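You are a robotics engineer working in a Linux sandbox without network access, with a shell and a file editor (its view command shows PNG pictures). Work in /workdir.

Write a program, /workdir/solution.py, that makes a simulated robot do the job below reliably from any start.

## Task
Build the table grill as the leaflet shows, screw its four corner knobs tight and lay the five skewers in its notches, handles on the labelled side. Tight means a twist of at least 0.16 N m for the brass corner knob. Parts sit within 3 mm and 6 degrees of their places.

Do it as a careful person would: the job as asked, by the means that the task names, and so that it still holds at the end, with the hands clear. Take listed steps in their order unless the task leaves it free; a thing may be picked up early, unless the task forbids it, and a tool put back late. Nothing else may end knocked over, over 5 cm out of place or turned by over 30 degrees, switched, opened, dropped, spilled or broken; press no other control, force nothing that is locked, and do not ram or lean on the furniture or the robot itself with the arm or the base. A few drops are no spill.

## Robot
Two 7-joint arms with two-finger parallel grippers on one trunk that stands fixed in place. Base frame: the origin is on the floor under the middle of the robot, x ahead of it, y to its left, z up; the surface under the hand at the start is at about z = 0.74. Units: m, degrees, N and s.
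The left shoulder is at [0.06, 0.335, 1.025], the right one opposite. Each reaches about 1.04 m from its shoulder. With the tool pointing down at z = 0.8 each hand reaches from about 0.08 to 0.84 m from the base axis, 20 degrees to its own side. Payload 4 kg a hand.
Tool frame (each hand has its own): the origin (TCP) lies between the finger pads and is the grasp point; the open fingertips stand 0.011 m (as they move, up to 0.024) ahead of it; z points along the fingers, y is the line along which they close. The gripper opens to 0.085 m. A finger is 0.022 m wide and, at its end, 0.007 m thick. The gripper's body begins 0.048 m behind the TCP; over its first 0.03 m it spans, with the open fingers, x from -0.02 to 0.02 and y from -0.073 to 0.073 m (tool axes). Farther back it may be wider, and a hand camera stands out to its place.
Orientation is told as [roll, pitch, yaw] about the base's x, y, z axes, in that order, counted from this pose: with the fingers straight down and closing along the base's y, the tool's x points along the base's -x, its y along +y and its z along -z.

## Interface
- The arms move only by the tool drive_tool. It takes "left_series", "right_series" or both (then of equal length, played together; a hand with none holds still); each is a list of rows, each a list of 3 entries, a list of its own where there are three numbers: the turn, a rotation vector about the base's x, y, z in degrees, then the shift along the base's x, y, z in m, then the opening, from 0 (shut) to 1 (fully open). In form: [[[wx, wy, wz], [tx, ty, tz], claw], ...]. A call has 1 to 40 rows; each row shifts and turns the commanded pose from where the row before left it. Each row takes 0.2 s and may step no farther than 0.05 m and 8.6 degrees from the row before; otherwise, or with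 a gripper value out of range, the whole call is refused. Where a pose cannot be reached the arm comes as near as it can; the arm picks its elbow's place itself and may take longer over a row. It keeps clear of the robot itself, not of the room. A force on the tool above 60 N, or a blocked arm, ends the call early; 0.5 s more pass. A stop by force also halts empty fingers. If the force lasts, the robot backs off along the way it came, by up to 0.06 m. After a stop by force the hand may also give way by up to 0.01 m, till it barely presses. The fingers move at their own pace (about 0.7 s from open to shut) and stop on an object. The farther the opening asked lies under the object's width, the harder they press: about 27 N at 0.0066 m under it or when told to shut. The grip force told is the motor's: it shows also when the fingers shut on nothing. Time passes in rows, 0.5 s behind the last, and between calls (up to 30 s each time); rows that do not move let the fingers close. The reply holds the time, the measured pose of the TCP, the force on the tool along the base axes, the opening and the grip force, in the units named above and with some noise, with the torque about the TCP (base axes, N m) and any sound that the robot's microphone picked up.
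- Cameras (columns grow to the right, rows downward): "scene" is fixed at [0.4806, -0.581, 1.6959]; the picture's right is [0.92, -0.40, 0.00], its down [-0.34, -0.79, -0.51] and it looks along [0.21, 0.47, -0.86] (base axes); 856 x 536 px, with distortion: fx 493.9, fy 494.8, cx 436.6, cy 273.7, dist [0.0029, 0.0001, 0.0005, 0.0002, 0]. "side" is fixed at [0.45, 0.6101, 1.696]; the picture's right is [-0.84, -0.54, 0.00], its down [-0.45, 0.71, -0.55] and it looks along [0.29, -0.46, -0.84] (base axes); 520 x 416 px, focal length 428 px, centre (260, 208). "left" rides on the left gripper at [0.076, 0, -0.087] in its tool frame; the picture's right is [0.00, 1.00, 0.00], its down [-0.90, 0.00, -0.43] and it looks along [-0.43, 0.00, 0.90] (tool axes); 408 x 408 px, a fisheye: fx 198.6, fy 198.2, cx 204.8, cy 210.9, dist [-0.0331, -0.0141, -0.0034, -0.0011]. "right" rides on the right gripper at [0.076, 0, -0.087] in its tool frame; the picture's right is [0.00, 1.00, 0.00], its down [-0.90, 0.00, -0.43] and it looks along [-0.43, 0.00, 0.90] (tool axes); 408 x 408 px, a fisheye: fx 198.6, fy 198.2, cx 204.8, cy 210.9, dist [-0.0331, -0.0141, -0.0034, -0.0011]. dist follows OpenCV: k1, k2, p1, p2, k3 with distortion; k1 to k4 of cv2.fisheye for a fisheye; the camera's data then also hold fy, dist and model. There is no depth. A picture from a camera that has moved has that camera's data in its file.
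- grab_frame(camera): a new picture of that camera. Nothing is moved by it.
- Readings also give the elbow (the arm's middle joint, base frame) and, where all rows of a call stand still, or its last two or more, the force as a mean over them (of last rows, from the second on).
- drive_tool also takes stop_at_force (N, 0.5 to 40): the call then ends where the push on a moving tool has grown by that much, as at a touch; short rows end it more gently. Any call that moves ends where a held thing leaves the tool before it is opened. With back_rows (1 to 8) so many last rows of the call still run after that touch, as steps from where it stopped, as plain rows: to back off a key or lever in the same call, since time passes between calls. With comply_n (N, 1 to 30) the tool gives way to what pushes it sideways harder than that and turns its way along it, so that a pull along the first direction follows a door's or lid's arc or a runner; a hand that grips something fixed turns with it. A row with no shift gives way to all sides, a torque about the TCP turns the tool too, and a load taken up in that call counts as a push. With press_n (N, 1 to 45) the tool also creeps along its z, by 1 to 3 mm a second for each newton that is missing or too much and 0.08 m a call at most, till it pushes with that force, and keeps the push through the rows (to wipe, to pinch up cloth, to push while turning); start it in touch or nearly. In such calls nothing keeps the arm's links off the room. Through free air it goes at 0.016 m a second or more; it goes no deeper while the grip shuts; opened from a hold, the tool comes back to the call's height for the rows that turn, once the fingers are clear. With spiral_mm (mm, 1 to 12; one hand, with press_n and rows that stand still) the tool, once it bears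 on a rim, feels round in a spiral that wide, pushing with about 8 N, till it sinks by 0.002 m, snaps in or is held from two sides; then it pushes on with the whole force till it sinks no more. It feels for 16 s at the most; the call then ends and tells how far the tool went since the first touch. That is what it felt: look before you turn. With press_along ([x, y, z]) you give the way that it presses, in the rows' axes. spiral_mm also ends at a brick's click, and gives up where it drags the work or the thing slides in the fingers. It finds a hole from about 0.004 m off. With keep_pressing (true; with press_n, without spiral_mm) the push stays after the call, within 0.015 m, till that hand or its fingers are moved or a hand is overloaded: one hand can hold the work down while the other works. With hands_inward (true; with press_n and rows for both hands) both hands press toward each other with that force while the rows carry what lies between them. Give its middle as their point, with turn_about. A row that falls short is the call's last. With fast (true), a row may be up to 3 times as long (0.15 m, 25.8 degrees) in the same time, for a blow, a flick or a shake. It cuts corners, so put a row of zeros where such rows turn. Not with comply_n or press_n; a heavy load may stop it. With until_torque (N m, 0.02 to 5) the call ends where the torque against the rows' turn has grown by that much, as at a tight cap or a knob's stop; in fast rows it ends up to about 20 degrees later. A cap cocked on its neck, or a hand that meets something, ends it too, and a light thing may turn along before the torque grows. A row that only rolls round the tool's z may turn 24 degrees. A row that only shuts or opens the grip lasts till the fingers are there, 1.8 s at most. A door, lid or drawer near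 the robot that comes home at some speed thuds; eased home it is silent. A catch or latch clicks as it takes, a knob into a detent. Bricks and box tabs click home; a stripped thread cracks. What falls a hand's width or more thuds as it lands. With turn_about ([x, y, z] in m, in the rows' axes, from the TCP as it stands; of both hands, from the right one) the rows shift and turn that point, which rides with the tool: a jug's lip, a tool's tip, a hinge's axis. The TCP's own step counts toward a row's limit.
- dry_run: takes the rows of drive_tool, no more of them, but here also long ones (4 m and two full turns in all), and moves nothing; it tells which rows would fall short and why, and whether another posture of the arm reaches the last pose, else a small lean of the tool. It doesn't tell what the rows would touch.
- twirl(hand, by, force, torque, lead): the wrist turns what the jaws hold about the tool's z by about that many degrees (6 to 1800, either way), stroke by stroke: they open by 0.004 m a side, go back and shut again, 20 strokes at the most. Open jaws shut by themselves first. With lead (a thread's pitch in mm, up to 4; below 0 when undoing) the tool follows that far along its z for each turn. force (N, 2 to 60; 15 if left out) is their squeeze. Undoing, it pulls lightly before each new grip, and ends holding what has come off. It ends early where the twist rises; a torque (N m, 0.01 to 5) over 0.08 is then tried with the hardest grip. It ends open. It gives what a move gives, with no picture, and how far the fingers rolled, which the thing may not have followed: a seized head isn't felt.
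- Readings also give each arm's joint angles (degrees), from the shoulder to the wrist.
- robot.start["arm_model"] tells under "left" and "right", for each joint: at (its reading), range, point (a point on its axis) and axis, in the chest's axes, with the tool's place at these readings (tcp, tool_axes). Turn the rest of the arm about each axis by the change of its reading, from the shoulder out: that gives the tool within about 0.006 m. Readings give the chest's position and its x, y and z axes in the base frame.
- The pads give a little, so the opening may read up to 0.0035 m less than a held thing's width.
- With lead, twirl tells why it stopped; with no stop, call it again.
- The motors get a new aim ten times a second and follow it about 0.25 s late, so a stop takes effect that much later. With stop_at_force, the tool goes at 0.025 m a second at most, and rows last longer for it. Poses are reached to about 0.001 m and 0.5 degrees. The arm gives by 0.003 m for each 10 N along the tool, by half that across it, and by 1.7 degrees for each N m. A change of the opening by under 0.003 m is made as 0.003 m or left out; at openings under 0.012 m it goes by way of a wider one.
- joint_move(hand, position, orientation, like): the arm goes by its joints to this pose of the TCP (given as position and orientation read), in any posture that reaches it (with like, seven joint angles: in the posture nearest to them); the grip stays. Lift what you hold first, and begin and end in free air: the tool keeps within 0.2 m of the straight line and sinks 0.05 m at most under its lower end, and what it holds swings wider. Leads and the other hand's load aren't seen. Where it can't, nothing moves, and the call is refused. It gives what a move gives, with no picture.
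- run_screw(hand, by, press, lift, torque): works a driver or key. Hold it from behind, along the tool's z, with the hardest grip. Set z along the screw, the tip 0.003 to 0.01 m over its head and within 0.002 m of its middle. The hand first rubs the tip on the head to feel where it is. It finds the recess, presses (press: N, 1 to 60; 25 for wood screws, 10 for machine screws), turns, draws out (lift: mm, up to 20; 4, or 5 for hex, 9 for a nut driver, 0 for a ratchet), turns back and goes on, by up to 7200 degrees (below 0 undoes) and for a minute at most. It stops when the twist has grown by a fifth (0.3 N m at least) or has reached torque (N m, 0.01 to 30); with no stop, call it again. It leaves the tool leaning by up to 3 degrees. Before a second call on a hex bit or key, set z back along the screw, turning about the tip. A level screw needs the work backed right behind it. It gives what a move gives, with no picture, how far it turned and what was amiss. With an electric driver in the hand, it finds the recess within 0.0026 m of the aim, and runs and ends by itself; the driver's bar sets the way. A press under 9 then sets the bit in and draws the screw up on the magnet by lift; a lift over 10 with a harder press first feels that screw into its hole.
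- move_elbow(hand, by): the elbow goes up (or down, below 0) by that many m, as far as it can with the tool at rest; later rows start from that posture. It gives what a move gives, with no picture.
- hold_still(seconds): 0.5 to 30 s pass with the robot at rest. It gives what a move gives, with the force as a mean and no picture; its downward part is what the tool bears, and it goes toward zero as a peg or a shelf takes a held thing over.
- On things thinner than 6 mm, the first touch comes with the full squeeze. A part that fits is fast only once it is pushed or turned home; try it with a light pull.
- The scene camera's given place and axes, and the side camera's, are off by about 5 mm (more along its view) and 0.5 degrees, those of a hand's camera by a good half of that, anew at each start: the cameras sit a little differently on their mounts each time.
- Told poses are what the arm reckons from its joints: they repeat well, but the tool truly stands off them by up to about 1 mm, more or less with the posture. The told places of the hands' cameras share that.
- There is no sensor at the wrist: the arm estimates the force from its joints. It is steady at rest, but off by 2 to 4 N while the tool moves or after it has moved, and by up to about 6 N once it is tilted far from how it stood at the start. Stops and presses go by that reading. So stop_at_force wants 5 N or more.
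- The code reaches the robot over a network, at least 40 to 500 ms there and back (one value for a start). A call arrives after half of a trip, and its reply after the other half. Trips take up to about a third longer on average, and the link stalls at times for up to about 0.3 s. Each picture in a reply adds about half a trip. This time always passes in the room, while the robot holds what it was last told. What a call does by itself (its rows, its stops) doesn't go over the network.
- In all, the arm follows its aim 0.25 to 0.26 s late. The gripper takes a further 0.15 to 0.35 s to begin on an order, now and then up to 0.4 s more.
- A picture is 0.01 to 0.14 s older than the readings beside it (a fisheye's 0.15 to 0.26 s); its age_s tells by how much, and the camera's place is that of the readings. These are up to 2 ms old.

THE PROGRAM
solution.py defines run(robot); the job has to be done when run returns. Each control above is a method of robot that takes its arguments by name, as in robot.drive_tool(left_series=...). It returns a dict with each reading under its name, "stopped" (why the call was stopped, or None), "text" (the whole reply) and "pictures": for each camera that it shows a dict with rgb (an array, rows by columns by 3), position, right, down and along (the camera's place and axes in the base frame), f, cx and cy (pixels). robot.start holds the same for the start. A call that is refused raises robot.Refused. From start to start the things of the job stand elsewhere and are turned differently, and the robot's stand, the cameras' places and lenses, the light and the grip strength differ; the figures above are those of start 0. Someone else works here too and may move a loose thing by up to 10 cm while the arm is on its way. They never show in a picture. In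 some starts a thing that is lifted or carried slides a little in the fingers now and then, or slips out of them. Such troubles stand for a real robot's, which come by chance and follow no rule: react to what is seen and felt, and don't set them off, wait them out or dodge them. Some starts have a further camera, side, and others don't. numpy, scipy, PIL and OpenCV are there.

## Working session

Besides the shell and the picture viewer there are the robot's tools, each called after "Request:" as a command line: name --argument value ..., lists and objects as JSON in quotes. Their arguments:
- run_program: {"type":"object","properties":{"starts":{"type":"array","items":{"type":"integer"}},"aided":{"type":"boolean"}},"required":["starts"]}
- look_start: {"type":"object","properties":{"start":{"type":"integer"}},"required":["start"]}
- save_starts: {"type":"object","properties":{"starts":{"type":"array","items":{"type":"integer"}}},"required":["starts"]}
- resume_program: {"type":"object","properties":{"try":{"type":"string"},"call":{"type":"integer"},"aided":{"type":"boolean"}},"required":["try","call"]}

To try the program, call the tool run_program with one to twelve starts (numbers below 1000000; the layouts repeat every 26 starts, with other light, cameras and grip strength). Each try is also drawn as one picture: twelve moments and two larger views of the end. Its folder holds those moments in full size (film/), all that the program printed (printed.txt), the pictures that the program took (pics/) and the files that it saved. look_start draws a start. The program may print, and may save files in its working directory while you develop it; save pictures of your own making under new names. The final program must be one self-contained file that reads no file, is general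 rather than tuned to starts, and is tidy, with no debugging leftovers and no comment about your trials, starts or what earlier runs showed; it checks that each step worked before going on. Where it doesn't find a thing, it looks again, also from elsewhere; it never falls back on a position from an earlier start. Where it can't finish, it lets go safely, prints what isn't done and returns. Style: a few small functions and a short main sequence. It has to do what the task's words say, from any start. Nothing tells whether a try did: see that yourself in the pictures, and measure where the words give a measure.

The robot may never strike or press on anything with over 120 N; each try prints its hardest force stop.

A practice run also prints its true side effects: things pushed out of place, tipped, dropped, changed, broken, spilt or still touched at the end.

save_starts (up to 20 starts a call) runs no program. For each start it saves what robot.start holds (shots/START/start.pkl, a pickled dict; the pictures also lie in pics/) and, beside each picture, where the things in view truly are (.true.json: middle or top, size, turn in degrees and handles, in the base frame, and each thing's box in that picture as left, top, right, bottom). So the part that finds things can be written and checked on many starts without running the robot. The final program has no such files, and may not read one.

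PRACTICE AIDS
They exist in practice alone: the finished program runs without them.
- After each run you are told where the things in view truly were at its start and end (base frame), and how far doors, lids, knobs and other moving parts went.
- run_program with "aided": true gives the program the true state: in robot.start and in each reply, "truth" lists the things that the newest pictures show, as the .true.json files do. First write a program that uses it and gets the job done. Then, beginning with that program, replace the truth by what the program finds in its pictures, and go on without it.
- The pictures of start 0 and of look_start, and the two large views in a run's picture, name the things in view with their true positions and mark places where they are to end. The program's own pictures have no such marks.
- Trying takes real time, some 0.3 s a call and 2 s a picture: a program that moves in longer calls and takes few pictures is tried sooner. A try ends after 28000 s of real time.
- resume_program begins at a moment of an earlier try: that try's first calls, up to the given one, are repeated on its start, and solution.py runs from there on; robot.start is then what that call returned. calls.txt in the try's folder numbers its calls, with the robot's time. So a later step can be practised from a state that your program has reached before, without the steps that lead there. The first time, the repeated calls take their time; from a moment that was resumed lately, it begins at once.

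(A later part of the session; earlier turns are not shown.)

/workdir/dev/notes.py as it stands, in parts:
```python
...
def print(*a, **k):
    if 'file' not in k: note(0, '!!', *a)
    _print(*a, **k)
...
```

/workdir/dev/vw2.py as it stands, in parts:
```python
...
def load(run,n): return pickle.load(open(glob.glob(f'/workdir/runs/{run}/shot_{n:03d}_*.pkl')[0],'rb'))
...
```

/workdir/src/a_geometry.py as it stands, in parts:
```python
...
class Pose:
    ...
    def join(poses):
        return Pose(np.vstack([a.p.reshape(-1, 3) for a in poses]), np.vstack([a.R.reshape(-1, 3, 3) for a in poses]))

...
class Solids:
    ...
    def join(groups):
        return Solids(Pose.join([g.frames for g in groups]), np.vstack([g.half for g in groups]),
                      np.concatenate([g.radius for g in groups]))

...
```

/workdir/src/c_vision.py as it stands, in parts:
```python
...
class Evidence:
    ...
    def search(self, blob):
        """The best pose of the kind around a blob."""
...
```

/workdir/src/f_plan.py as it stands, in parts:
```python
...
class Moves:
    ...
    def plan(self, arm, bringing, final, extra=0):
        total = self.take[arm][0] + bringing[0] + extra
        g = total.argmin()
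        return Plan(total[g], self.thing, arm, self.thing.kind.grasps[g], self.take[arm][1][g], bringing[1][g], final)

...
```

```bash
cd /workdir && python3 dev/lg.py 022_start6 | cut -c1-200 | head -60;  python3 dev/lg.py 022_start24 | cut -c1-200 | head -40
```

```text
67 p20 plan skewer right 18.4 False [838. 24. 746.] lean 30 slant 0 [ 568. -507. 745.]
108 p22 refined 0.95 0.88 skewer [829. -69. 742.] err [ 0.9 0.6 -3.4] yaw 0.8 tilt 2.0/2.0
108 p22 !! While fitting grate 1: no way to move the skewer.
108 p22 plan grate left 0.7 True [646. 359. 744.] lean 20 slant 0 
188 p31 stuck left stopped in row 6 (left hand): the arm was blocked; the commanded pose is now the measured one [0.873, 0.347, 0.8205] [4.7, 21.4, 161.5] [-6
204 p32 slid [ 4. -0.7 -2.5 -1. -9.9 0.3] 0.88
225 p35 plan long wall right 3.7 True [670. 195. 777.] lean 44 slant 0 
380 p61 plan end wall right 0.9 True [553. 65. 778.] lean 15 slant 0 
454 p73 gone end wall 0.94 0.49 [ 704. -146. 814.]
454 p73 !! While fitting end wall 1: the end wall is not where it was.
462 p76 plan end wall right 0.4 True [ 700. -146. 815.] lean 15 slant 0 
545 p92 plan knob left 0.7 True [ 535. -244. 753.] lean 16 slant 0 
559 p95 gone knob 0.55 -0.22 [ 533. -244. 752.]
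559 p95 !! While fitting knob 1: the knob is not where it was.
574 p98 plan knob left 1.3 True [ 512. -190. 749.] lean 16 slant 0 
590 p100 refined 0.81 0.88 knob [ 511. -190. 753.] err [-2.3 0.3 0.9] yaw 0.0 tilt 0.0/0.0
590 p100 plan knob left 0.6 True [ 511. -190. 753.] lean 16 slant 0 
616 p103 slid [ 4.7 -0.1 1.4 0. 0. 0. ] 0.69
616 p103 held knob [764. 116. 883.] err [-3.7 1.1 2.3] yaw 0.0 tilt 0.0/1.0
620 p105 slid [-0.3 -0.3 0.3 0. 0. 0. ] 0.70
620 p105 held knob [770. 115. 884.] err [-3.5 1.6 2.6] yaw 0.0 tilt 0.0/1.0
625 p105 knob height 0.008561374729344151
630 p105 knob height 0.0018613747293441119
641 p108 misfit knob 0.87
641 p108 tighten left 45 16
920 p108 turned 1967
922 p108 plan knob right 1.0 True [ 517. -312. 752.] lean 16 slant 0 
965 p111 elbow left [0.101, -0.0269, 1.244]
971 p113 slid [ 1.3 1.1 1.7 -0. 0. -0. ] 0.75
971 p113 held knob [ 769. -145. 884.] err [-2.7 -0.4 0.1] yaw 0.0 tilt 0.2/1.0
978 p113 knob height 0.005072911616157749
990 p116 tighten right 45 16
1184 p116 !! While tightening knob 2: the knob is not where it was.
1196 p119 plan knob right 0.5 True [ 747. -154. 864.] lean 16 slant 0 
1210 p121 refined 0.81 0.76 knob [ 747. -152. 866.] err [-0.2 2.8 2.2] yaw 0.0 tilt 0.0/0.0
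1210 p121 misfit knob 3.61
1210 p121 plan knob right 0.4 True [ 747. -152. 866.] lean 16 slant 0 
1232 p122 stuck right stopped in row 8 (right hand): the arm was blocked; the commanded pose is now the measured one [0.7371, -0.1584, 0.8857] [0.3, 13.8, -160.
1232 p122 !! While fitting knob 2: the right arm stopped short: stopped in row 8 (right hand): the arm was blocked; the commanded pose is now the measured one.
1234 p122 stuck right stopped in row 8 (right hand): the arm was blocked; the commanded pose is now the measured one [0.7338, -0.1597, 0.8861] [0.2, 11.6, -160.
1234 p122 !! While fitting knob 2: the right arm stopped short: stopped in row 8 (right hand): the arm was blocked; the commanded pose is now the measured one.
1237 p122 stuck right stopped in row 8 (right hand): the arm was blocked; the commanded pose is now the measured one [0.73, -0.161, 0.8865] [0.1, 9.7, -160.6] [
1237 p122 !! While fitting knob 2: the right arm stopped short: stopped in row 8 (right hand): the arm was blocked; the commanded pose is now the measured one.
1240 p122 stuck right stopped in row 8 (right hand): the arm was blocked; the commanded pose is now the measured one [0.7267, -0.1624, 0.8868] [0.0, 7.6, -160.7
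1240 p122 !! While fitting knob 2: the right arm stopped short: stopped in row 8 (right hand): the arm was blocked; the commanded pose is now the measured one.
1243 p122 stuck right stopped in row 8 (right hand): the arm was blocked; the commanded pose is now the measured one [0.7237, -0.1633, 0.887] [-0.1, 5.5, -160.7
1243 p122 !! While fitting knob 2: the right arm stopped short: stopped in row 8 (right hand): the arm was blocked; the commanded pose is now the measured one.
1245 p122 stuck right stopped in row 8 (right hand): the arm was blocked; the commanded pose is now the measured one [0.7198, -0.1646, 0.8875] [-0.2, 3.5, -160.
1245 p122 !! While fitting knob 2: the right arm stopped short: stopped in row 8 (right hand): the arm was blocked; the commanded pose is now the measured one.
1248 p122 stuck right stopped in row 8 (right hand): the arm was blocked; the commanded pose is now the measured one [0.7163, -0.1657, 0.8876] [-0.3, 1.4, -160.
1248 p122 !! While fitting knob 2: the right arm stopped short: stopped in row 8 (right hand): the arm was blocked; the commanded pose is now the measured one.
1251 p122 stuck right stopped in row 8 (right hand): the arm was blocked; the commanded pose is now the measured one [0.7123, -0.1667, 0.8878] [-0.4, -0.6, -160
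1251 p122 !! While fitting knob 2: the right arm stopped short: stopped in row 8 (right hand): the arm was blocked; the commanded pose is now the measured one.
1254 p122 stuck right stopped in row 8 (right hand): the arm was blocked; the commanded pose is now the measured one [0.7083, -0.1674, 0.8879] [-0.5, -2.6, -160
1254 p122 !! While fitting knob 2: the right arm stopped short: stopped in row 8 (right hand): the arm was blocked; the commanded pose is now the measured one.
1256 p122 stuck right stopped in row 8 (right hand): the arm was blocked; the commanded pose is now the measured one [0.7047, -0.1684, 0.8882] [-0.6, -4.5, -160
1256 p122 !! While fitting knob 2: the right arm stopped short: stopped in row 8 (right hand): the arm was blocked; the commanded pose is now the measured one.
1259 p122 stuck right stopped in row 8 (right hand): the arm was blocked; the commanded pose is now the measured one [0.702, -0.1692, 0.8885] [-0.7, -6.5, -160.
1259 p122 !! While fitting knob 2: the right arm stopped short: stopped in row 8 (right hand): the arm was blocked; the commanded pose is now the measured one.
1263 p122 !! While fitting knob 2: the knob has slipped from the hand.
40 p10 elbow right [0.4549, -0.345, 1.1698]
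49 p13 elbow right [0.22, 0.0061, 1.2219]
62 p15 elbow left [0.4538, 0.3429, 1.1721]
72 p18 elbow left [0.224, -0.0149, 1.202]
137 p24 plan end wall right 4.6 False [647. -38. 759.] lean 15 slant 58 [ 601. -502. 741.]
180 p27 plan grate left 4.7 False [648. 372. 745.] lean 10 slant 0 [680. 480. 740.]
335 p43 slid [ 0.7 -0.2 0. 0.1 -0.3 -0.3] 0.75
350 p45 slide [-60. 0. 0. 0. 0. -10.] 3.450055837451174
386 p49 plan long wall right 2.5 True [721. 196. 777.] lean 44 slant 0 
575 p81 plan end wall right 2.6 True [543. 40. 758.] lean 15 slant 58 
689 p100 elbow right [0.0111, -0.748, 1.042]
699 p100 plan end wall right 3.2 True [ 582. -544. 759.] lean 30 slant 39 
703 p100 elbow right [0.4489, -0.2678, 1.1739]
708 p101 elbow right [0.3851, -0.0928, 1.1477]
710 p102 plan end wall right 3.2 True [ 584. -545. 759.] lean 30 slant 39 
731 p103 stuck right None [0.7081, 0.036, 0.9995] [1.2, 28.9, -172.8] [60.4, 72.7, 108.6, 54.7, 92.9, -86.0, -175.3] [-0.2, 1.1, -1.3] time: 730.8 left_positio
732 p103 stuck right None [0.708, 0.0363, 0.9997] [1.3, 28.9, -172.7] [60.4, 72.7, 108.6, 54.6, 92.9, -86.0, -175.3] [-0.6, 1.0, -1.5] time: 731.6 left_positio
732 p103 !! While fitting end wall 2: joint_move was refused: it found no way there; nothing moved.
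733 p103 stuck right None [0.7067, 0.0371, 1.0043] [1.3, 28.8, -172.7] [60.0, 73.5, 111.7, 54.0, 90.4, -88.1, -175.7] [-0.3, 2.5, -1.9] time: 732.9 left_positi
733 p103 !! While fitting end wall 2: the right arm stopped short: out of reach.
735 p103 stuck right None [0.7061, 0.0379, 1.0156] [1.4, 29.0, -171.9] [60.4, 70.5, 107.0, 53.2, 95.3, -85.8, -175.2] [0.3, 1.1, -0.7] time: 734.6 left_positio
735 p103 !! While fitting end wall 2: the right arm stopped short: out of reach.
736 p103 stuck right None [0.7046, 0.0393, 1.0206] [1.5, 29.0, -171.8] [60.3, 70.2, 107.5, 52.6, 95.2, -86.5, -175.7] [0.6, 1.4, -2.8] time: 735.8 left_positio
736 p103 !! While fitting end wall 2: the right arm stopped short: out of reach.
737 p103 stuck right None [0.7044, 0.0397, 1.0263] [1.8, 29.3, -171.1] [60.4, 69.8, 107.7, 52.4, 95.4, -86.5, -175.2] [-0.2, 1.7, -1.9] time: 737.0 left_positi
737 p103 !! While fitting end wall 2: the right arm stopped short: out of reach.
738 p103 stuck right None [0.7033, 0.0414, 1.0316] [1.8, 29.3, -170.6] [60.2, 69.3, 107.8, 51.5, 95.5, -87.0, -175.2] [0.7, 0.7, -1.8] time: 738.3 left_positio
738 p103 !! While fitting end wall 2: the right arm stopped short: out of reach.
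740 p103 stuck right None [0.7021, 0.0427, 1.0365] [1.9, 29.3, -170.6] [60.1, 68.9, 108.0, 50.7, 95.6, -87.5, -175.7] [1.5, 1.8, -1.5] time: 739.5 left_positio
740 p103 !! While fitting end wall 2: the right arm stopped short: out of reach.
741 p103 stuck right None [0.7012, 0.0425, 1.041] [1.9, 29.2, -170.1] [59.8, 69.1, 109.6, 50.4, 94.1, -88.7, -175.3] [-1.0, 0.5, -2.2] time: 740.8 left_positio
741 p103 !! While fitting end wall 2: the right arm stopped short: out of reach.
742 p103 stuck right None [0.7, 0.044, 1.0455] [2.1, 29.5, -169.7] [59.4, 70.4, 114.0, 50.2, 90.2, -91.1, -175.2] [-0.1, 1.2, -1.6] time: 742.1 left_position: 
742 p103 !! While fitting end wall 2: the right arm stopped short: out of reach.
743 p103 stuck right None [0.699, 0.0441, 1.0514] [2.1, 29.4, -169.2] [59.1, 69.8, 113.9, 49.5, 90.4, -91.5, -175.0] [0.1, 1.6, -2.1] time: 743.4 left_position
743 p103 !! While fitting end wall 2: the right arm stopped short: out of reach.
745 p103 stuck right None [0.699, 0.0453, 1.0557] [2.2, 29.4, -169.2] [58.9, 69.3, 113.9, 48.5, 90.6, -91.7, -175.6] [-0.2, 1.8, -0.9] time: 744.6 left_positio
745 p103 !! While fitting end wall 2: the right arm stopped short: out of reach.
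746 p103 stuck right None [0.6971, 0.0463, 1.0598] [2.5, 29.7, -168.5] [59.3, 69.1, 114.1, 48.7, 90.8, -91.7, -175.0] [0.1, 0.7, -2.6] time: 745.9 left_positio
746 p103 !! While fitting end wall 2: the right arm stopped short: out of reach.
```

```bash
cd /workdir && python3 dev/lg.py 022_start15 | cut -c1-160 | grep -v elbow | head -110
```

```text
70 p20 plan end wall right 4.5 False [555. 109. 765.] lean 15 slant 58 [ 598. -351. 741.]
170 p27 plan skewer right 8.9 False [805. 17. 746.] lean 36 slant 0 [ 836. -325. 745.]
197 p30 drawn out [-13. -7.5 0. ]
208 p30 plan grate left 0.5 True [609. 608. 745.] lean 0 slant 0 
322 p43 slide [ 0. 0. 0. 0. 0. 10.] 1.6268492595205393
358 p47 plan long wall left 3.4 True [671. 397. 777.] lean 30 slant 34 
395 p52 slid [ 2.7 0.2 -7.9 0.5 2.3 -0.2] 1.23
437 p61 plan long wall left 0.1 True [671. 344. 777.] lean 0 slant 0 
740 p103 plan end wall left 0.4 True [534. 261. 771.] lean 15 slant 0 
775 p108 slid [ 0.2 -0.4 -4.5 -0.6 -0.4 -0.3] 1.26
802 p114 !! While fitting end wall 1: the end wall did not go in.
852 p118 plan end wall right 0.5 True [ 589. -382. 760.] lean 15 slant 0 
1046 p147 misfit end wall 0.88
1046 p147 plan knob left 0.7 True [532. -17. 752.] lean 10 slant 0 
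1096 p152 slid [ 1.5 0. 2.7 0. -0. 0. ] 0.80
1096 p152 held knob [764. 276. 886.] err [-2.6 -0.3 2.7] yaw 0.0 tilt 0.1/0.0
1101 p154 held knob [766. 275. 884.] err [-1.9 0.2 2.6] yaw 0.0 tilt 0.2/0.0
1108 p154 knob height 0.006484109465257237
1115 p154 knob height 0.0017841094652571998
1125 p157 tighten left 45 5
1349 p157 turned 2155
1350 p157 plan knob right 1.0 True [ 611. -311. 753.] lean 24 slant 0 
1402 p162 knob height -6.53941580195383e-05
1411 p165 tighten left 30 24
1729 p165 turned 2176
1730 p165 plan knob left 1.2 True [ 529. -310. 751.] lean 24 slant 0 
1777 p170 knob height -3.8094720690828865e-05
1790 p173 tighten left 60 0
1969 p173 turned 2147
1970 p173 plan knob right 0.9 True [ 699. -344. 750.] lean 10 slant 0 
1982 p175 plan knob right 0.6 True [ 698. -344. 752.] lean 10 slant 0 
2015 p178 slid [ 3.3 -0.6 -1.9 0. 0. 0. ] 0.82
2015 p178 held knob [641. 9. 881.] err [-2. -4.1 -2.1] yaw 0.0 tilt 0.2/0.0
2019 p180 slid [ 0.6 -0.4 -0.5 0. 0. 0. ] 0.78
2019 p180 held knob [643. 11. 883.] err [-2.1 -5.3 -2.3] yaw 0.0 tilt 0.3/1.0
2026 p180 knob height 0.0032493550560330764
2031 p180 knob height -0.003350644943966974
2041 p183 tighten left 60 0
2238 p183 turned 2184
2240 p183 plan skewer left 0.5 True [ 605. -121. 761.] lean 12 slant 0 
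2266 p186 !! While fitting skewer 1: the skewer has slipped from the hand.
2275 p189 plan skewer left 0.1 True [575. 79. 842.] lean 0 slant 0 
2311 p194 slid [-0.9 -0.2 -1.5 -0. -1.2 -0.3] 0.63
2311 p194 held skewer [682. 229. 862.] err [ 2.5 -1.6 -0.3] yaw 0.4 tilt 0.9/57.0
2316 p196 slid [ 5.1 -0.9 -0.6 -0. 0.1 0.1] 0.73
2321 p198 slid [ 0.6 -0.6 -0.7 -0. -0.6 -0.5] 0.71
2321 p198 held skewer [681. 230. 862.] err [-3.7 -2. -0.5] yaw -0.7 tilt 0.9/58.0
2340 p201 misfit skewer 0.84
2340 p201 plan skewer left 0.7 True [ 605. -166. 760.] lean 12 slant 0 
2368 p204 !! While fitting skewer 2: the skewer has slipped from the hand.
2374 p207 plan skewer left 0.1 True [575. 81. 843.] lean 0 slant 0 
2384 p209 refined 0.67 0.71 skewer [660. 46. 847.] err [-2.9 -0.5 -1.5] yaw 4.9 tilt 3.7/50.0
2384 p209 plan skewer left 0.1 True [572. 80. 840.] lean 0 slant 0 
2387 p210 refined 0.73 0.82 skewer [663. 44. 846.] err [-0.3 -1.9 -2.3] yaw 4.1 tilt 2.7/50.0
2407 p212 slid [-0.9 -0.4 3.2 -0. -1. -0.3] 0.81
2407 p212 held skewer [685. 186. 867.] err [ 1.9 -1.6 3.9] yaw 0.5 tilt 0.7/56.0
2411 p214 held skewer [683. 185. 861.] err [ 2.3 -0.8 2.8] yaw -1.9 tilt 1.0/56.0
2416 p216 held skewer [683. 185. 862.] err [ 2.2 -1.7 3.1] yaw 0.0 tilt 0.3/56.0
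2436 p219 plan skewer right 1.2 True [ 605. -210. 760.] lean 12 slant 0 
2470 p224 slid [-0.3 -0.1 -0.8 -0. 5.6 0.2] 1.13
2474 p226 slid [-2.8 -0.2 1.4 -0. 6.4 0.4] 1.15
2480 p228 slid [-1.9 0. -0.6 0. 6. 0.9] 1.19
2494 p231 plan skewer right 0.6 True [ 605. -254. 761.] lean 0 slant 0 
2577 p242 !! While fitting skewer 5: the skewer has slipped from the hand.
2590 p245 found skewer [728. 262. 847.] err [40.5 30.3 4.6] yaw -25.6 tilt 4.7/90.0
2590 p245 plan skewer left 0.7 True [697. 173. 854.] lean 12 slant 0 
2599 p247 gone skewer 0.02 -0.05 [697. 173. 854.]
2599 p247 !! While fitting skewer 5: the skewer is not where it was.
3277 p415 found skewer [641. 172. 783.] err [-39.7 -15.1 -59.5] yaw 3.8 tilt 0.6/90.0
3277 p415 !! While fitting skewer 5: no way to move the skewer.
   x8
3286 p415 !! Not done: fitting skewer 5, the last look.
```

```bash
cd /workdir && ls runs/022_start15 | grep -v pkl; awk '$1>=2240 && $1<=2280' runs/022_start15/log.txt | cut -c1-170; head -3 runs/022_start15/calls.txt | cut -c1-200; grep -n -E "left the tool" runs/022_start*/calls.txt | cut -c1-260
```

```text
calls.txt
film
film.png
log.txt
pics
printed.txt
solution.py
2240 c252 p183 plan skewer left 0.5 True [ 605. -121.  761.] lean 12 slant 0 
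2240 c252 p183     travel left 1 1 -0.001
2243 c252 p184     travel left 1 0 0.004
2246 c253 p185   refined 0.82 0.78 skewer [ 700. -122.  762.] err [-0.3 -0.8  2. ] yaw -0.1 tilt 0.1/0.0
2246 c253 p185 plan skewer left 0.5 True [ 605. -122.  762.] lean 12 slant 0 
2246 c253 p185     travel left 1 0 0.001
2250 c253 p185   elbow left [0.24, -0.0118, 1.191]
2253 c254 p186   refined 0.79 0.95 skewer [ 700. -122.  762.] err [-0.1 -1.2  2. ] yaw -0.1 tilt 0.3/0.0
2261 c254 p186   gap 0.0147 short [ 0.1 -0.1  0.6  0.  -0.  -0. ]
2263 c255 p186     travel left 2 2 0.000
2266 c255 p186 !! While fitting skewer 1: the skewer has slipped from the hand.
2266 c255 p186     travel left 1 0 0.020
2268 c255 p187     travel left 1 0 0.020
2270 c255 p188     travel left 1 0 0.011
2275 c258 p189     skewer 0.84 0.75 0.42 0.18 0.13 0.02 0.00
2275 c258 p189   found skewer [662.  41. 848.] err [-0.8 -4.  -0.2] yaw 4.3 tilt 3.5/57.0
2275 c258 p189 plan skewer left 0.1 True [575.  79. 842.] lean 0 slant 0 
2275 c259 p189     travel left 2 1 0.004
1 5.2 s drive_tool
2 11.3 s drive_tool
3 11.4 s grab_frame
```

```bash
cd /workdir && S=1.2 C=3 N=1 python3 dev/pk.py 022_start15 186 187 188 204 205 243
```

```text
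(no output)
```

View /workdir/tmp/o.png

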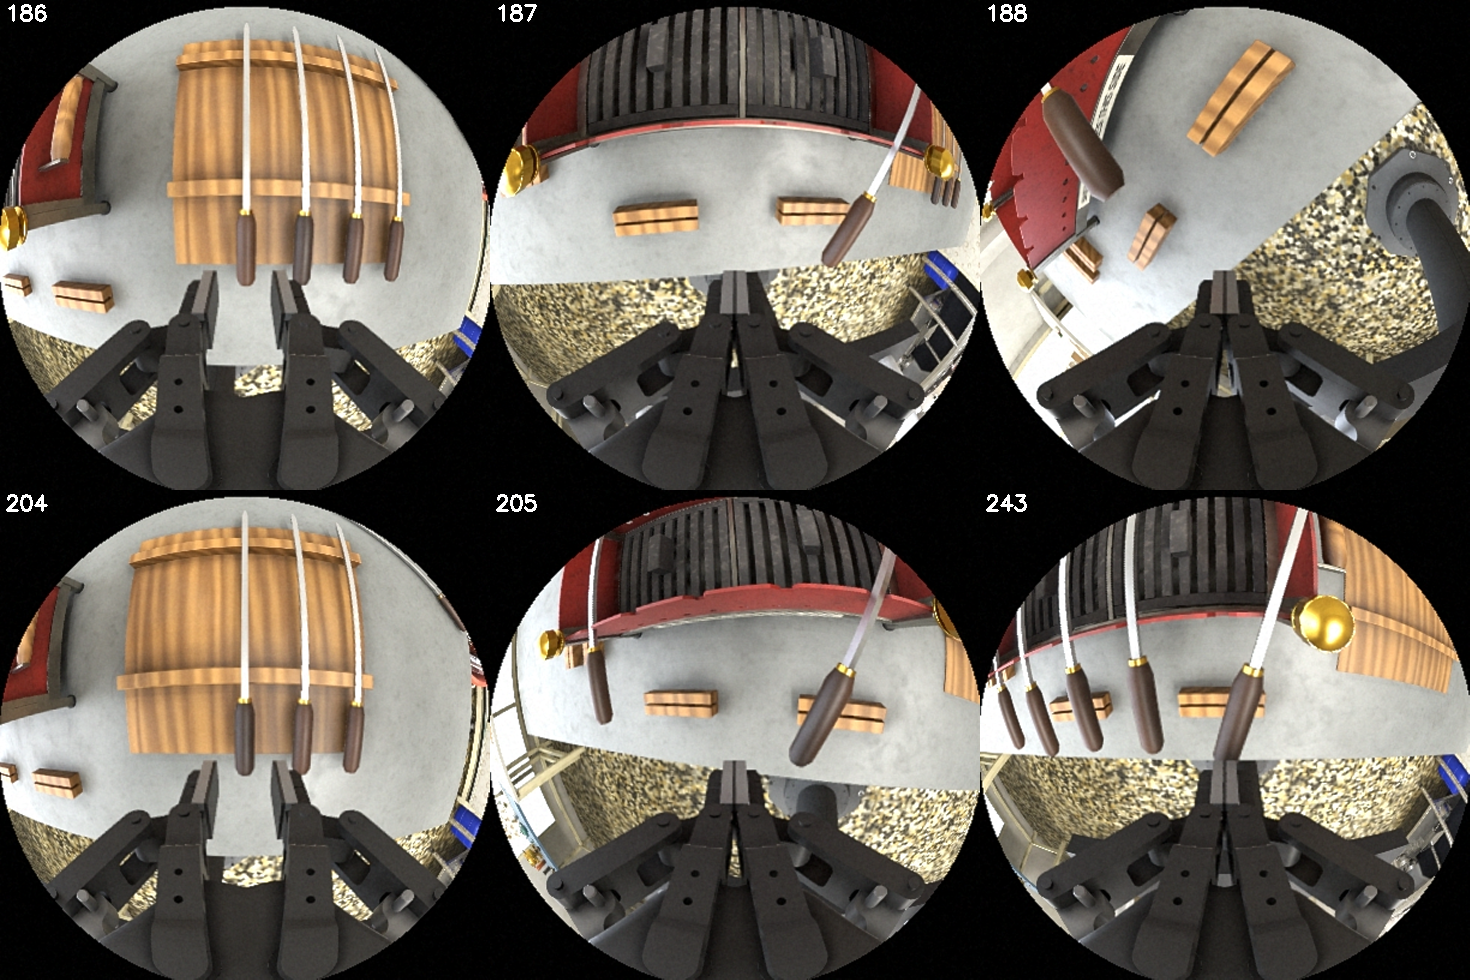

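View /workdir/runs/022_start15/film.png

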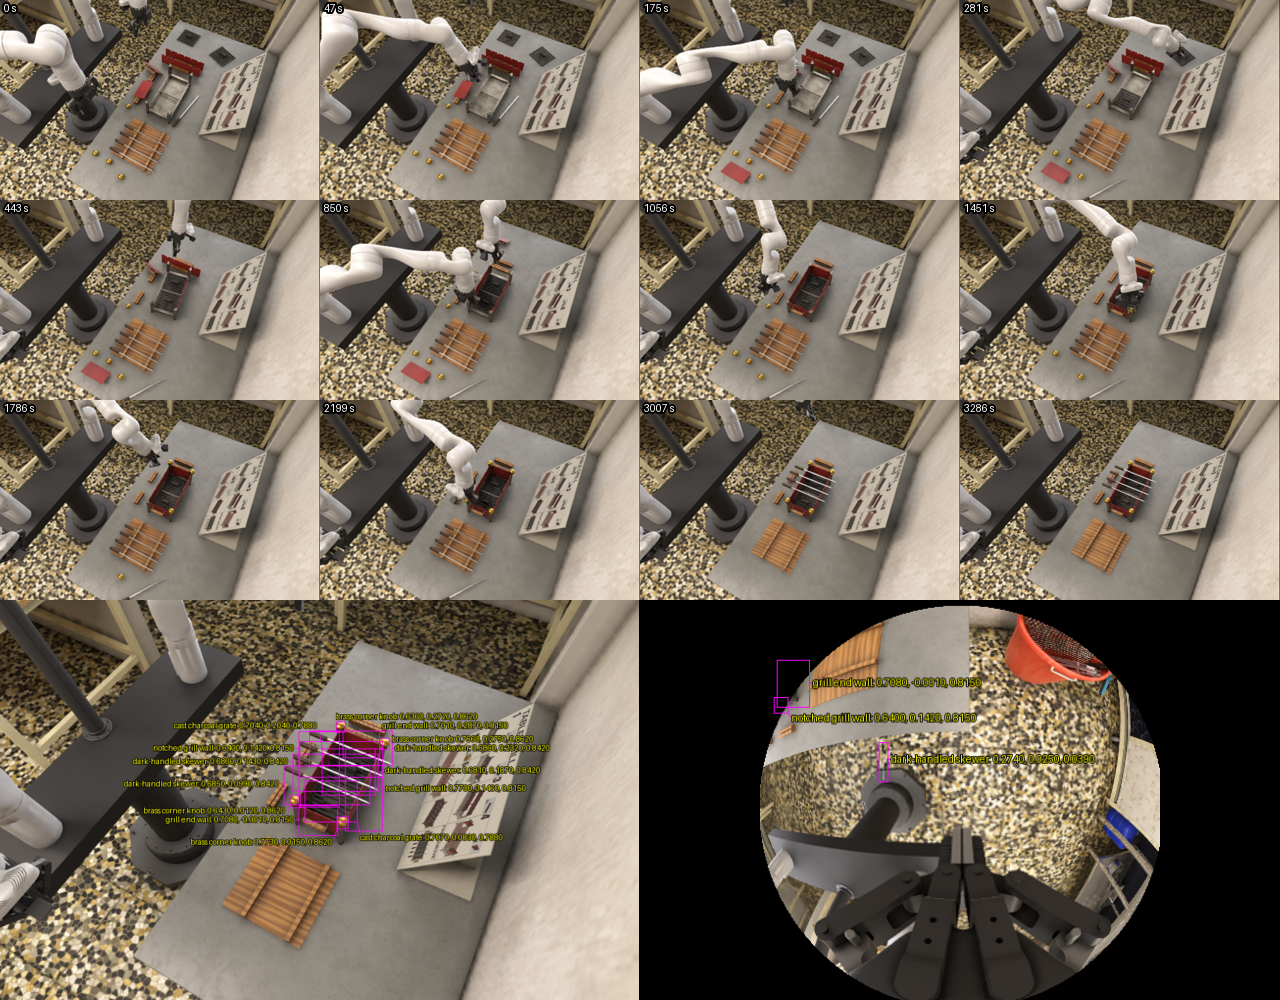

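```bash
cd /workdir && for d in runs/019_* runs/021_* runs/022_*; do echo -n "$(basename $d): "; python3 - $d <<'EOF'
import sys,re
out=[];first=False;plan=''
for l in open(sys.argv[1]+'/log.txt'):
    if ' plan ' in l: plan=l.split(' plan ')[1]; lean=re.search(r'lean (\d+) slant (\d+)',plan)
    if ' gap ' in l: first=True
    if ' slid ' in l and first:
        v=[float(x) for x in re.findall(r'-?\d+\.?\d*',l.split('slid')[1])]; first=False
        if not plan.startswith('knob') and (max(abs(v[0]),abs(v[2]))>2.2 or abs(v[4])>1.6): out.append(f"{plan[:6]}{lean.groups() if lean else ''}[{v[0]},{v[2]},{v[4]}]".replace("'",""))
        else: out.append(plan[0])
    if 'slipped' in l: out.append('SLIP:'+plan[:6]+('*' if first else '')); first=False
print(' '.join(out))
EOF
done
```

```text
019_start1: g g long w(44, 0)[2.2,-5.1,2.7] l e e k k k k k k
019_start11: g g l l e end wa(15, 0)[3.0,-8.2,-2.3]
019_start18: g grate (30, 0)[2.6,-0.2,-7.4] l l end wa(15, 29)[0.0,-0.6,2.6] e k k k k k k
019_start19: g grate (20, 0)[2.3,-6.4,-0.2] long w(44, 0)[2.7,-6.0,3.8] l e end wa(15, 0)[3.5,-5.1,-1.6] e k k k k k
019_start2: 
019_start7: g grate (10, 0)[3.5,-1.3,-8.9]
021_start1: g grate (10, 0)[1.3,-3.8,0.2] long w(44, 0)[-0.6,-2.7,0.1] l e e k
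021_start14: g grate (0, 0)[-2.6,-5.4,0.6] l l long w(0, 0)[-0.4,-9.8,1.4] e e k k k k k k
021_start18: g grate (30, 0)[2.3,0.1,-0.4] l l
021_start2: g g l l e end wa(15, 0)[0.4,-2.5,-0.2] k k k k s s s s
021_start24: g g
021_start7: grate (20, 0)[2.8,-5.5,-0.5] g l l e
022_start1: g g long w(44, 0)[1.1,-4.7,3.7] long w(11, 0)[1.9,-23.0,5.5] SLIP:long w long w(11, 0)[2.4,-9.2,0.4] end wa(15, 0)[1.1,-4.3,-0.5] end wa(15, 58)[2.1,-9.7,-0.6] k SLIP:knob r* k k
022_start13: g g l l e end wa(15, 29)[0.6,-2.6,0.0] k k k k s s s s s
022_start15: g g long w(30, 34)[2.7,-7.9,2.3] l end wa(15, 0)[0.2,-4.5,-0.4] e end wa(15, 43)[2.3,-0.9,-0.2] k k k k SLIP:skewer* s SLIP:skewer* skewer(0, 0)[-0.9,3.2,-1.0] skewer(12, 0)[-0.3,-0.8,5.6] s SLIP:skewer*
022_start20: g g long w(44, 0)[0.2,-2.5,-0.2] l e end wa(30, 51)[2.3,-2.3,-1.2] k k SLIP:knob l* k k
022_start24: g g l l e
022_start6: g grate (30, 0)[4.0,-2.5,-9.9] l l e e k k SLIP:knob r* SLIP:knob r* SLIP:knob r* SLIP:knob r*
```

```bash
cd /workdir && awk '$1>=960 && $1<=1050' runs/022_start1/log.txt | grep -v "shut in" | cut -c1-150; echo; awk '$1>=1220 && $1<=1245' runs/022_start20/log.txt | cut -c1-150; echo;  awk '$1>=1506 && $1<=1622' runs/022_start20/log.txt | grep -v travel | cut -c1-150; awk '$2>=968 && $2<=990' runs/022_start1/calls.txt | tr '\n' ';'
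```

```text
 960 c157 p138     merits knob 0 0.91 0.86 0.91 0.74 0.69 0.57
 960 c157 p138   refined 0.91 0.89 knob [ 581. -166.  751.] err [ 0.1 -0.1 -1.2] yaw 0.0 tilt 0.0/0.0
 960 c158 p138 plan knob right 1.2 True [ 581. -166.  751.] lean 16 slant 0 
 960 c158 p138     travel right 2 1 0.006
 967 c165 p139     merits knob 0 0.99 0.97 0.98 0.69 0.69 0.57
 967 c165 p139   refined 0.99 1.15 knob [ 581. -166.  751.] err [-0.1 -0.3 -0.9] yaw 0.0 tilt 0.0/0.0
 981 c165 p139   gap 0.0233 short [ 0.3 -0.4  0.3  0.5 -0.2  0. ]
 983 c165 p139     travel right 1 1 -0.003
 984 c165 p139 !! While fitting knob 2: the knob has slipped from the hand.
 984 c165 p139     travel right 1 0 0.020
 986 c165 p140     travel right 1 0 0.020
 988 c165 p141     travel right 1 1 -0.004
 992 c167 p142     knob 0.40 0.07 0.02 -0.11 -0.18 -0.25
 992 c167 p142     travel right 1 0 0.020
 997 c167 p142     travel left 1 0 0.020
 999 c167 p143     travel left 1 0 0.020
1001 c167 p144     travel left 1 0 0.020
1003 c167 p145     travel left 1 0 0.020
1005 c167 p146     travel left 1 0 0.020
1008 c167 p147     travel left 1 0 0.020
1012 c167 p147     travel right 1 0 0.020
1013 c168 p148     travel right 1 0 0.020
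1016 c168 p149     travel right 1 0 0.020
1018 c168 p150     travel right 1 0 0.020
1020 c168 p151     travel right 1 0 0.020
1022 c174 p152     knob 0.73 -0.22 -0.24 -0.28 -29.78 -29.80
1022 c186 p152     merits knob 0 0.72 0.69 0.72 0.59 0.72 0.62
1022 c186 p152   found knob [606.  44. 755.] err [ 0.7 -0.3  3.1] yaw 0.0 tilt 0.0/90.0
1022 c187 p152 plan knob right 0.7 True [606.  44. 755.] lean 10 slant 0 
1022 c187 p152     travel right 1 0 0.013
1045 c187 p153     travel right 2 1 0.002
1049 c193 p154     merits knob 20 0.69 0.64 0.69 0.47 0.69 0.46
1049 c193 p154   refined 0.72 0.84 knob [605.  42. 752.] err [ 0.1 -1.5  0.4] yaw 0.0 tilt 90.0/90.0
1049 c193 p154 !! While fitting knob 2: no way to move the knob.
1049 c194 p154 plan knob right 1.5 True [ 514. -343.  749.] lean 16 slant 0 
1049 c195 p154     travel right 1 0 0.002

1231 c170 p103   gap 0.024 short [ 1.2 -1.1  0.7 -0.3 -0.1  0.2]
1233 c170 p103     travel left 1 1 -0.004
1235 c170 p103 !! While fitting knob 3: the knob has slipped from the hand.
1235 c170 p103     travel left 1 0 0.013
1238 c170 p104     travel left 1 0 0.016
1240 c171 p105     travel left 1 0 0.007
1244 c173 p106     knob 0.62 -0.08 -0.26 -1.51 -29.55
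1244 c179 p106     merits knob 16 0.62 0.58 0.62 0.53 0.67 0.47
1244 c179 p106   found knob [600. 153. 751.] err [ 0.4 -0.7 -0.6] yaw 0.0 tilt 90.0/90.0
1244 c179 p106     shut in? skewer inf
1244 c180 p106 plan knob right 0.9 True [ 542. -485.  752.] lean 16 slant 0 
1244 c180 p106     travel left 1 0 0.020

1506 c201 p116     shut in? skewer inf
1506 c201 p116 plan knob right 5.1 True [600. 153. 751.] lean 40 slant 0 
1518 c204 p118     merits knob 2 0.71 0.69 0.76 0.53 0.68 0.51
1518 c204 p118   refined 0.76 0.58 knob [601. 153. 754.] err [ 1.4 -1.1  1.8] yaw 0.0 tilt 0.0/90.0
1518 c204 p118 plan knob left 0.9 True [601. 153. 754.] lean 16 slant 0 
1528 c209 p119     merits knob 0 0.72 0.66 0.72 0.49 0.68 0.48
1528 c209 p119   refined 0.72 0.69 knob [601. 153. 754.] err [ 1.  -0.8  2.2] yaw 0.0 tilt 0.0/90.0
1540 c209 p119   gap 0.0235 short [ 0.4  1.4  0.6 -0.  -0.3  0.1]
1553 c210 p121     pan 0.51 pan [704. -15. 801.] err [-0.6 -0.5 -0. ] yaw 0.0 tilt 0.0/0.0
1553 c210 p121   slid [ 1.7 -0.6 -3.4  0.   0.  -0. ] 0.53
1553 c210 p121   held knob [ 639. -145.  879.] err [-1.2  1.  -0.5] yaw 0.0 tilt 0.0/90.0
1553 c210 p121   line up 0.015 [ 0.7  0.  -3.8 -0.   0.   0.1]
1557 c211 p123     pan 0.51 pan [704. -16. 801.] err [-0.8 -0.8 -0. ] yaw -0.0 tilt 0.0/0.0
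1557 c211 p123   slid [ 0.2 -0.3 -0.1  0.   0.   0. ] 0.53
1557 c211 p123   held knob [ 640. -145.  884.] err [-1.3  0.4 -1.3] yaw 0.0 tilt 0.0/90.0
1557 c211 p123   line up 0.015 [ 0.4 -1.2  0.5 -0.   0.   0.2]
1564 c211 p123   knob height 0.004282987977095698
1581 c211 p123   knob height 0.002482987977095674
1591 c212 p126     pan 0.48 pan [705. -16. 801.] err [-0.1 -0.6 -0. ] yaw -0.1 tilt 0.0/0.0
1591 c216 p126     merits knob 0 -0.23 -0.28 -0.24 -0.28 -0.26 -0.41
1591 c216 p126 gone knob -0.23 -0.14 [ 637. -151.  871.]
1591 c216 p126 !! While fitting knob 4: the knob is not where it was.
1607 c218 p129     knob 0.62 0.62 -0.25 -29.78
1607 c222 p129     merits knob 14 0.55 0.53 0.55 0.58 0.65 0.50
1607 c222 p129   found knob [ 757. -253.  755.] err [-0.2 -2.8  0.2] yaw 0.0 tilt 90.0/90.0
1607 c222 p129     shut in? skewer inf
1607 c226 p129 plan knob right 13.3 False [ 757. -253.  755.] lean 90 slant 0 [ 603. -562.  752.]
1621 c229 p131     merits knob 7 0.54 0.51 0.63 0.53 0.66 0.48
1621 c229 p131   refined 0.69 0.69 knob [ 757. -250.  755.] err [-0.2 -0.1 -0.1] yaw 0.0 tilt 90.0/90.0
1621 c229 p131 !! While fitting knob 4: no way to move the knob.
1621 c229 p131     shut in? skewer inf
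1621 c230 p131 !! While fitting knob 4: no way to move the knob.
1621 c230 p131     shut in? skewer inf
1621 c230 p131 !! While fitting knob 4: no way to move the knob.
1621 c230 p131     shut in? skewer inf
1621 c230 p131 !! While fitting knob 4: no way to move the knob.
1621 c230 p131     shut in? skewer inf
1621 c231 p131 !! While fitting knob 4: no way to move the knob.
1621 c231 p131     shut in? skewer inf
1621 c231 p131 !! While fitting knob 4: no way to move the knob.
1621 c231 p131     shut in? skewer inf
1621 c231 p131 !! While fitting knob 4: no way to move the knob.
1621 c231 p131     shut in? skewer inf
1621 c231 p131 !! While fitting knob 4: no way to move the knob.
1621 c231 p131     shut in? skewer inf
1621 c232 p131 !! While fitting knob 4: no way to move the knob.
1621 c232 p131     shut in? skewer inf
1621 c232 p131 !! While fitting knob 4: no way to move the knob.
1621 c232 p131     shut in? skewer inf
1621 c233 p131 !! While fitting knob 4: no way to move the knob.
576 975.3 s drive_tool;577 976.2 s drive_tool;578 977.2 s drive_tool;579 979.4 s drive_tool;580 980.6 s drive_tool;581 982.8 s drive_tool;582 984.2 s drive_tool;583 985.6 s drive_tool;584 985.7 s grab_frame;585 987.8 s drive_tool;586 987.9 s grab_frame;
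```

```bash
cd /workdir && for d in runs/022_*; do echo $d $(stat -c '%y' $d/p001.pkl | cut -c12-19) $(stat -c '%y' $d/p020.pkl | cut -c12-19) $(stat -c '%y' $d/p050.pkl | cut -c12-19) $(stat -c '%y' $d/p100.pkl | cut -c12-19) $(stat -c '%y' $d/log.txt | cut -c12-19) $(stat -c '%y' $d/film.png | cut -c12-19); done; python3 - <<'EOF'
import pickle,glob
for d in sorted(glob.glob('/workdir/runs/02[12]_*')):
    g=[]
    for f in sorted(glob.glob(d+'/p0[2-6]*.pkl')):
        s=pickle.load(open(f,'rb'))['state']; g+=[s['left_grip_force'],s['right_grip_force']]
    print(d[-11:],sorted(set(round(x) for x in g))[-5:])
EOF
nproc; uptime
```

```text
runs/022_start1 14:02:07 14:04:44 14:14:27 14:19:17 14:51:43 00:00:00
runs/022_start13 14:03:02 14:06:43 14:15:44 14:30:55 15:02:11 00:00:00
runs/022_start15 14:02:06 14:04:35 14:15:07 14:22:12 15:24:01 00:00:00
runs/022_start20 14:02:08 14:04:57 14:15:08 14:28:54 14:49:20 00:00:00
runs/022_start24 14:02:03 14:04:48 14:15:37 14:21:56 14:23:56 00:00:00
runs/022_start6 14:03:02 14:05:39 14:15:17 14:21:33 14:46:19 00:00:00
/021_start1 [0, 21, 22, 26, 27]
021_start14 [17, 18, 21, 22, 23]
021_start18 [26, 28, 29, 30, 35]
/021_start2 [35, 36, 38, 39, 44]
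021_start24 [18, 19, 20, 24, 25]
/021_start7 [30, 31, 32, 36, 37]
/022_start1 [20, 21, 22, 26, 27]
022_start13 [16, 17, 24, 25, 30]
022_start15 [15, 16, 17, 18, 22]
022_start20 [35, 37, 38, 42, 43]
022_start24 [18, 19, 20, 21, 25]
/022_start6 [29, 30, 31, 35, 36]
2
 15:30:11 up  7:59,  0 users,  load average: 0.02, 0.09, 0.14
```

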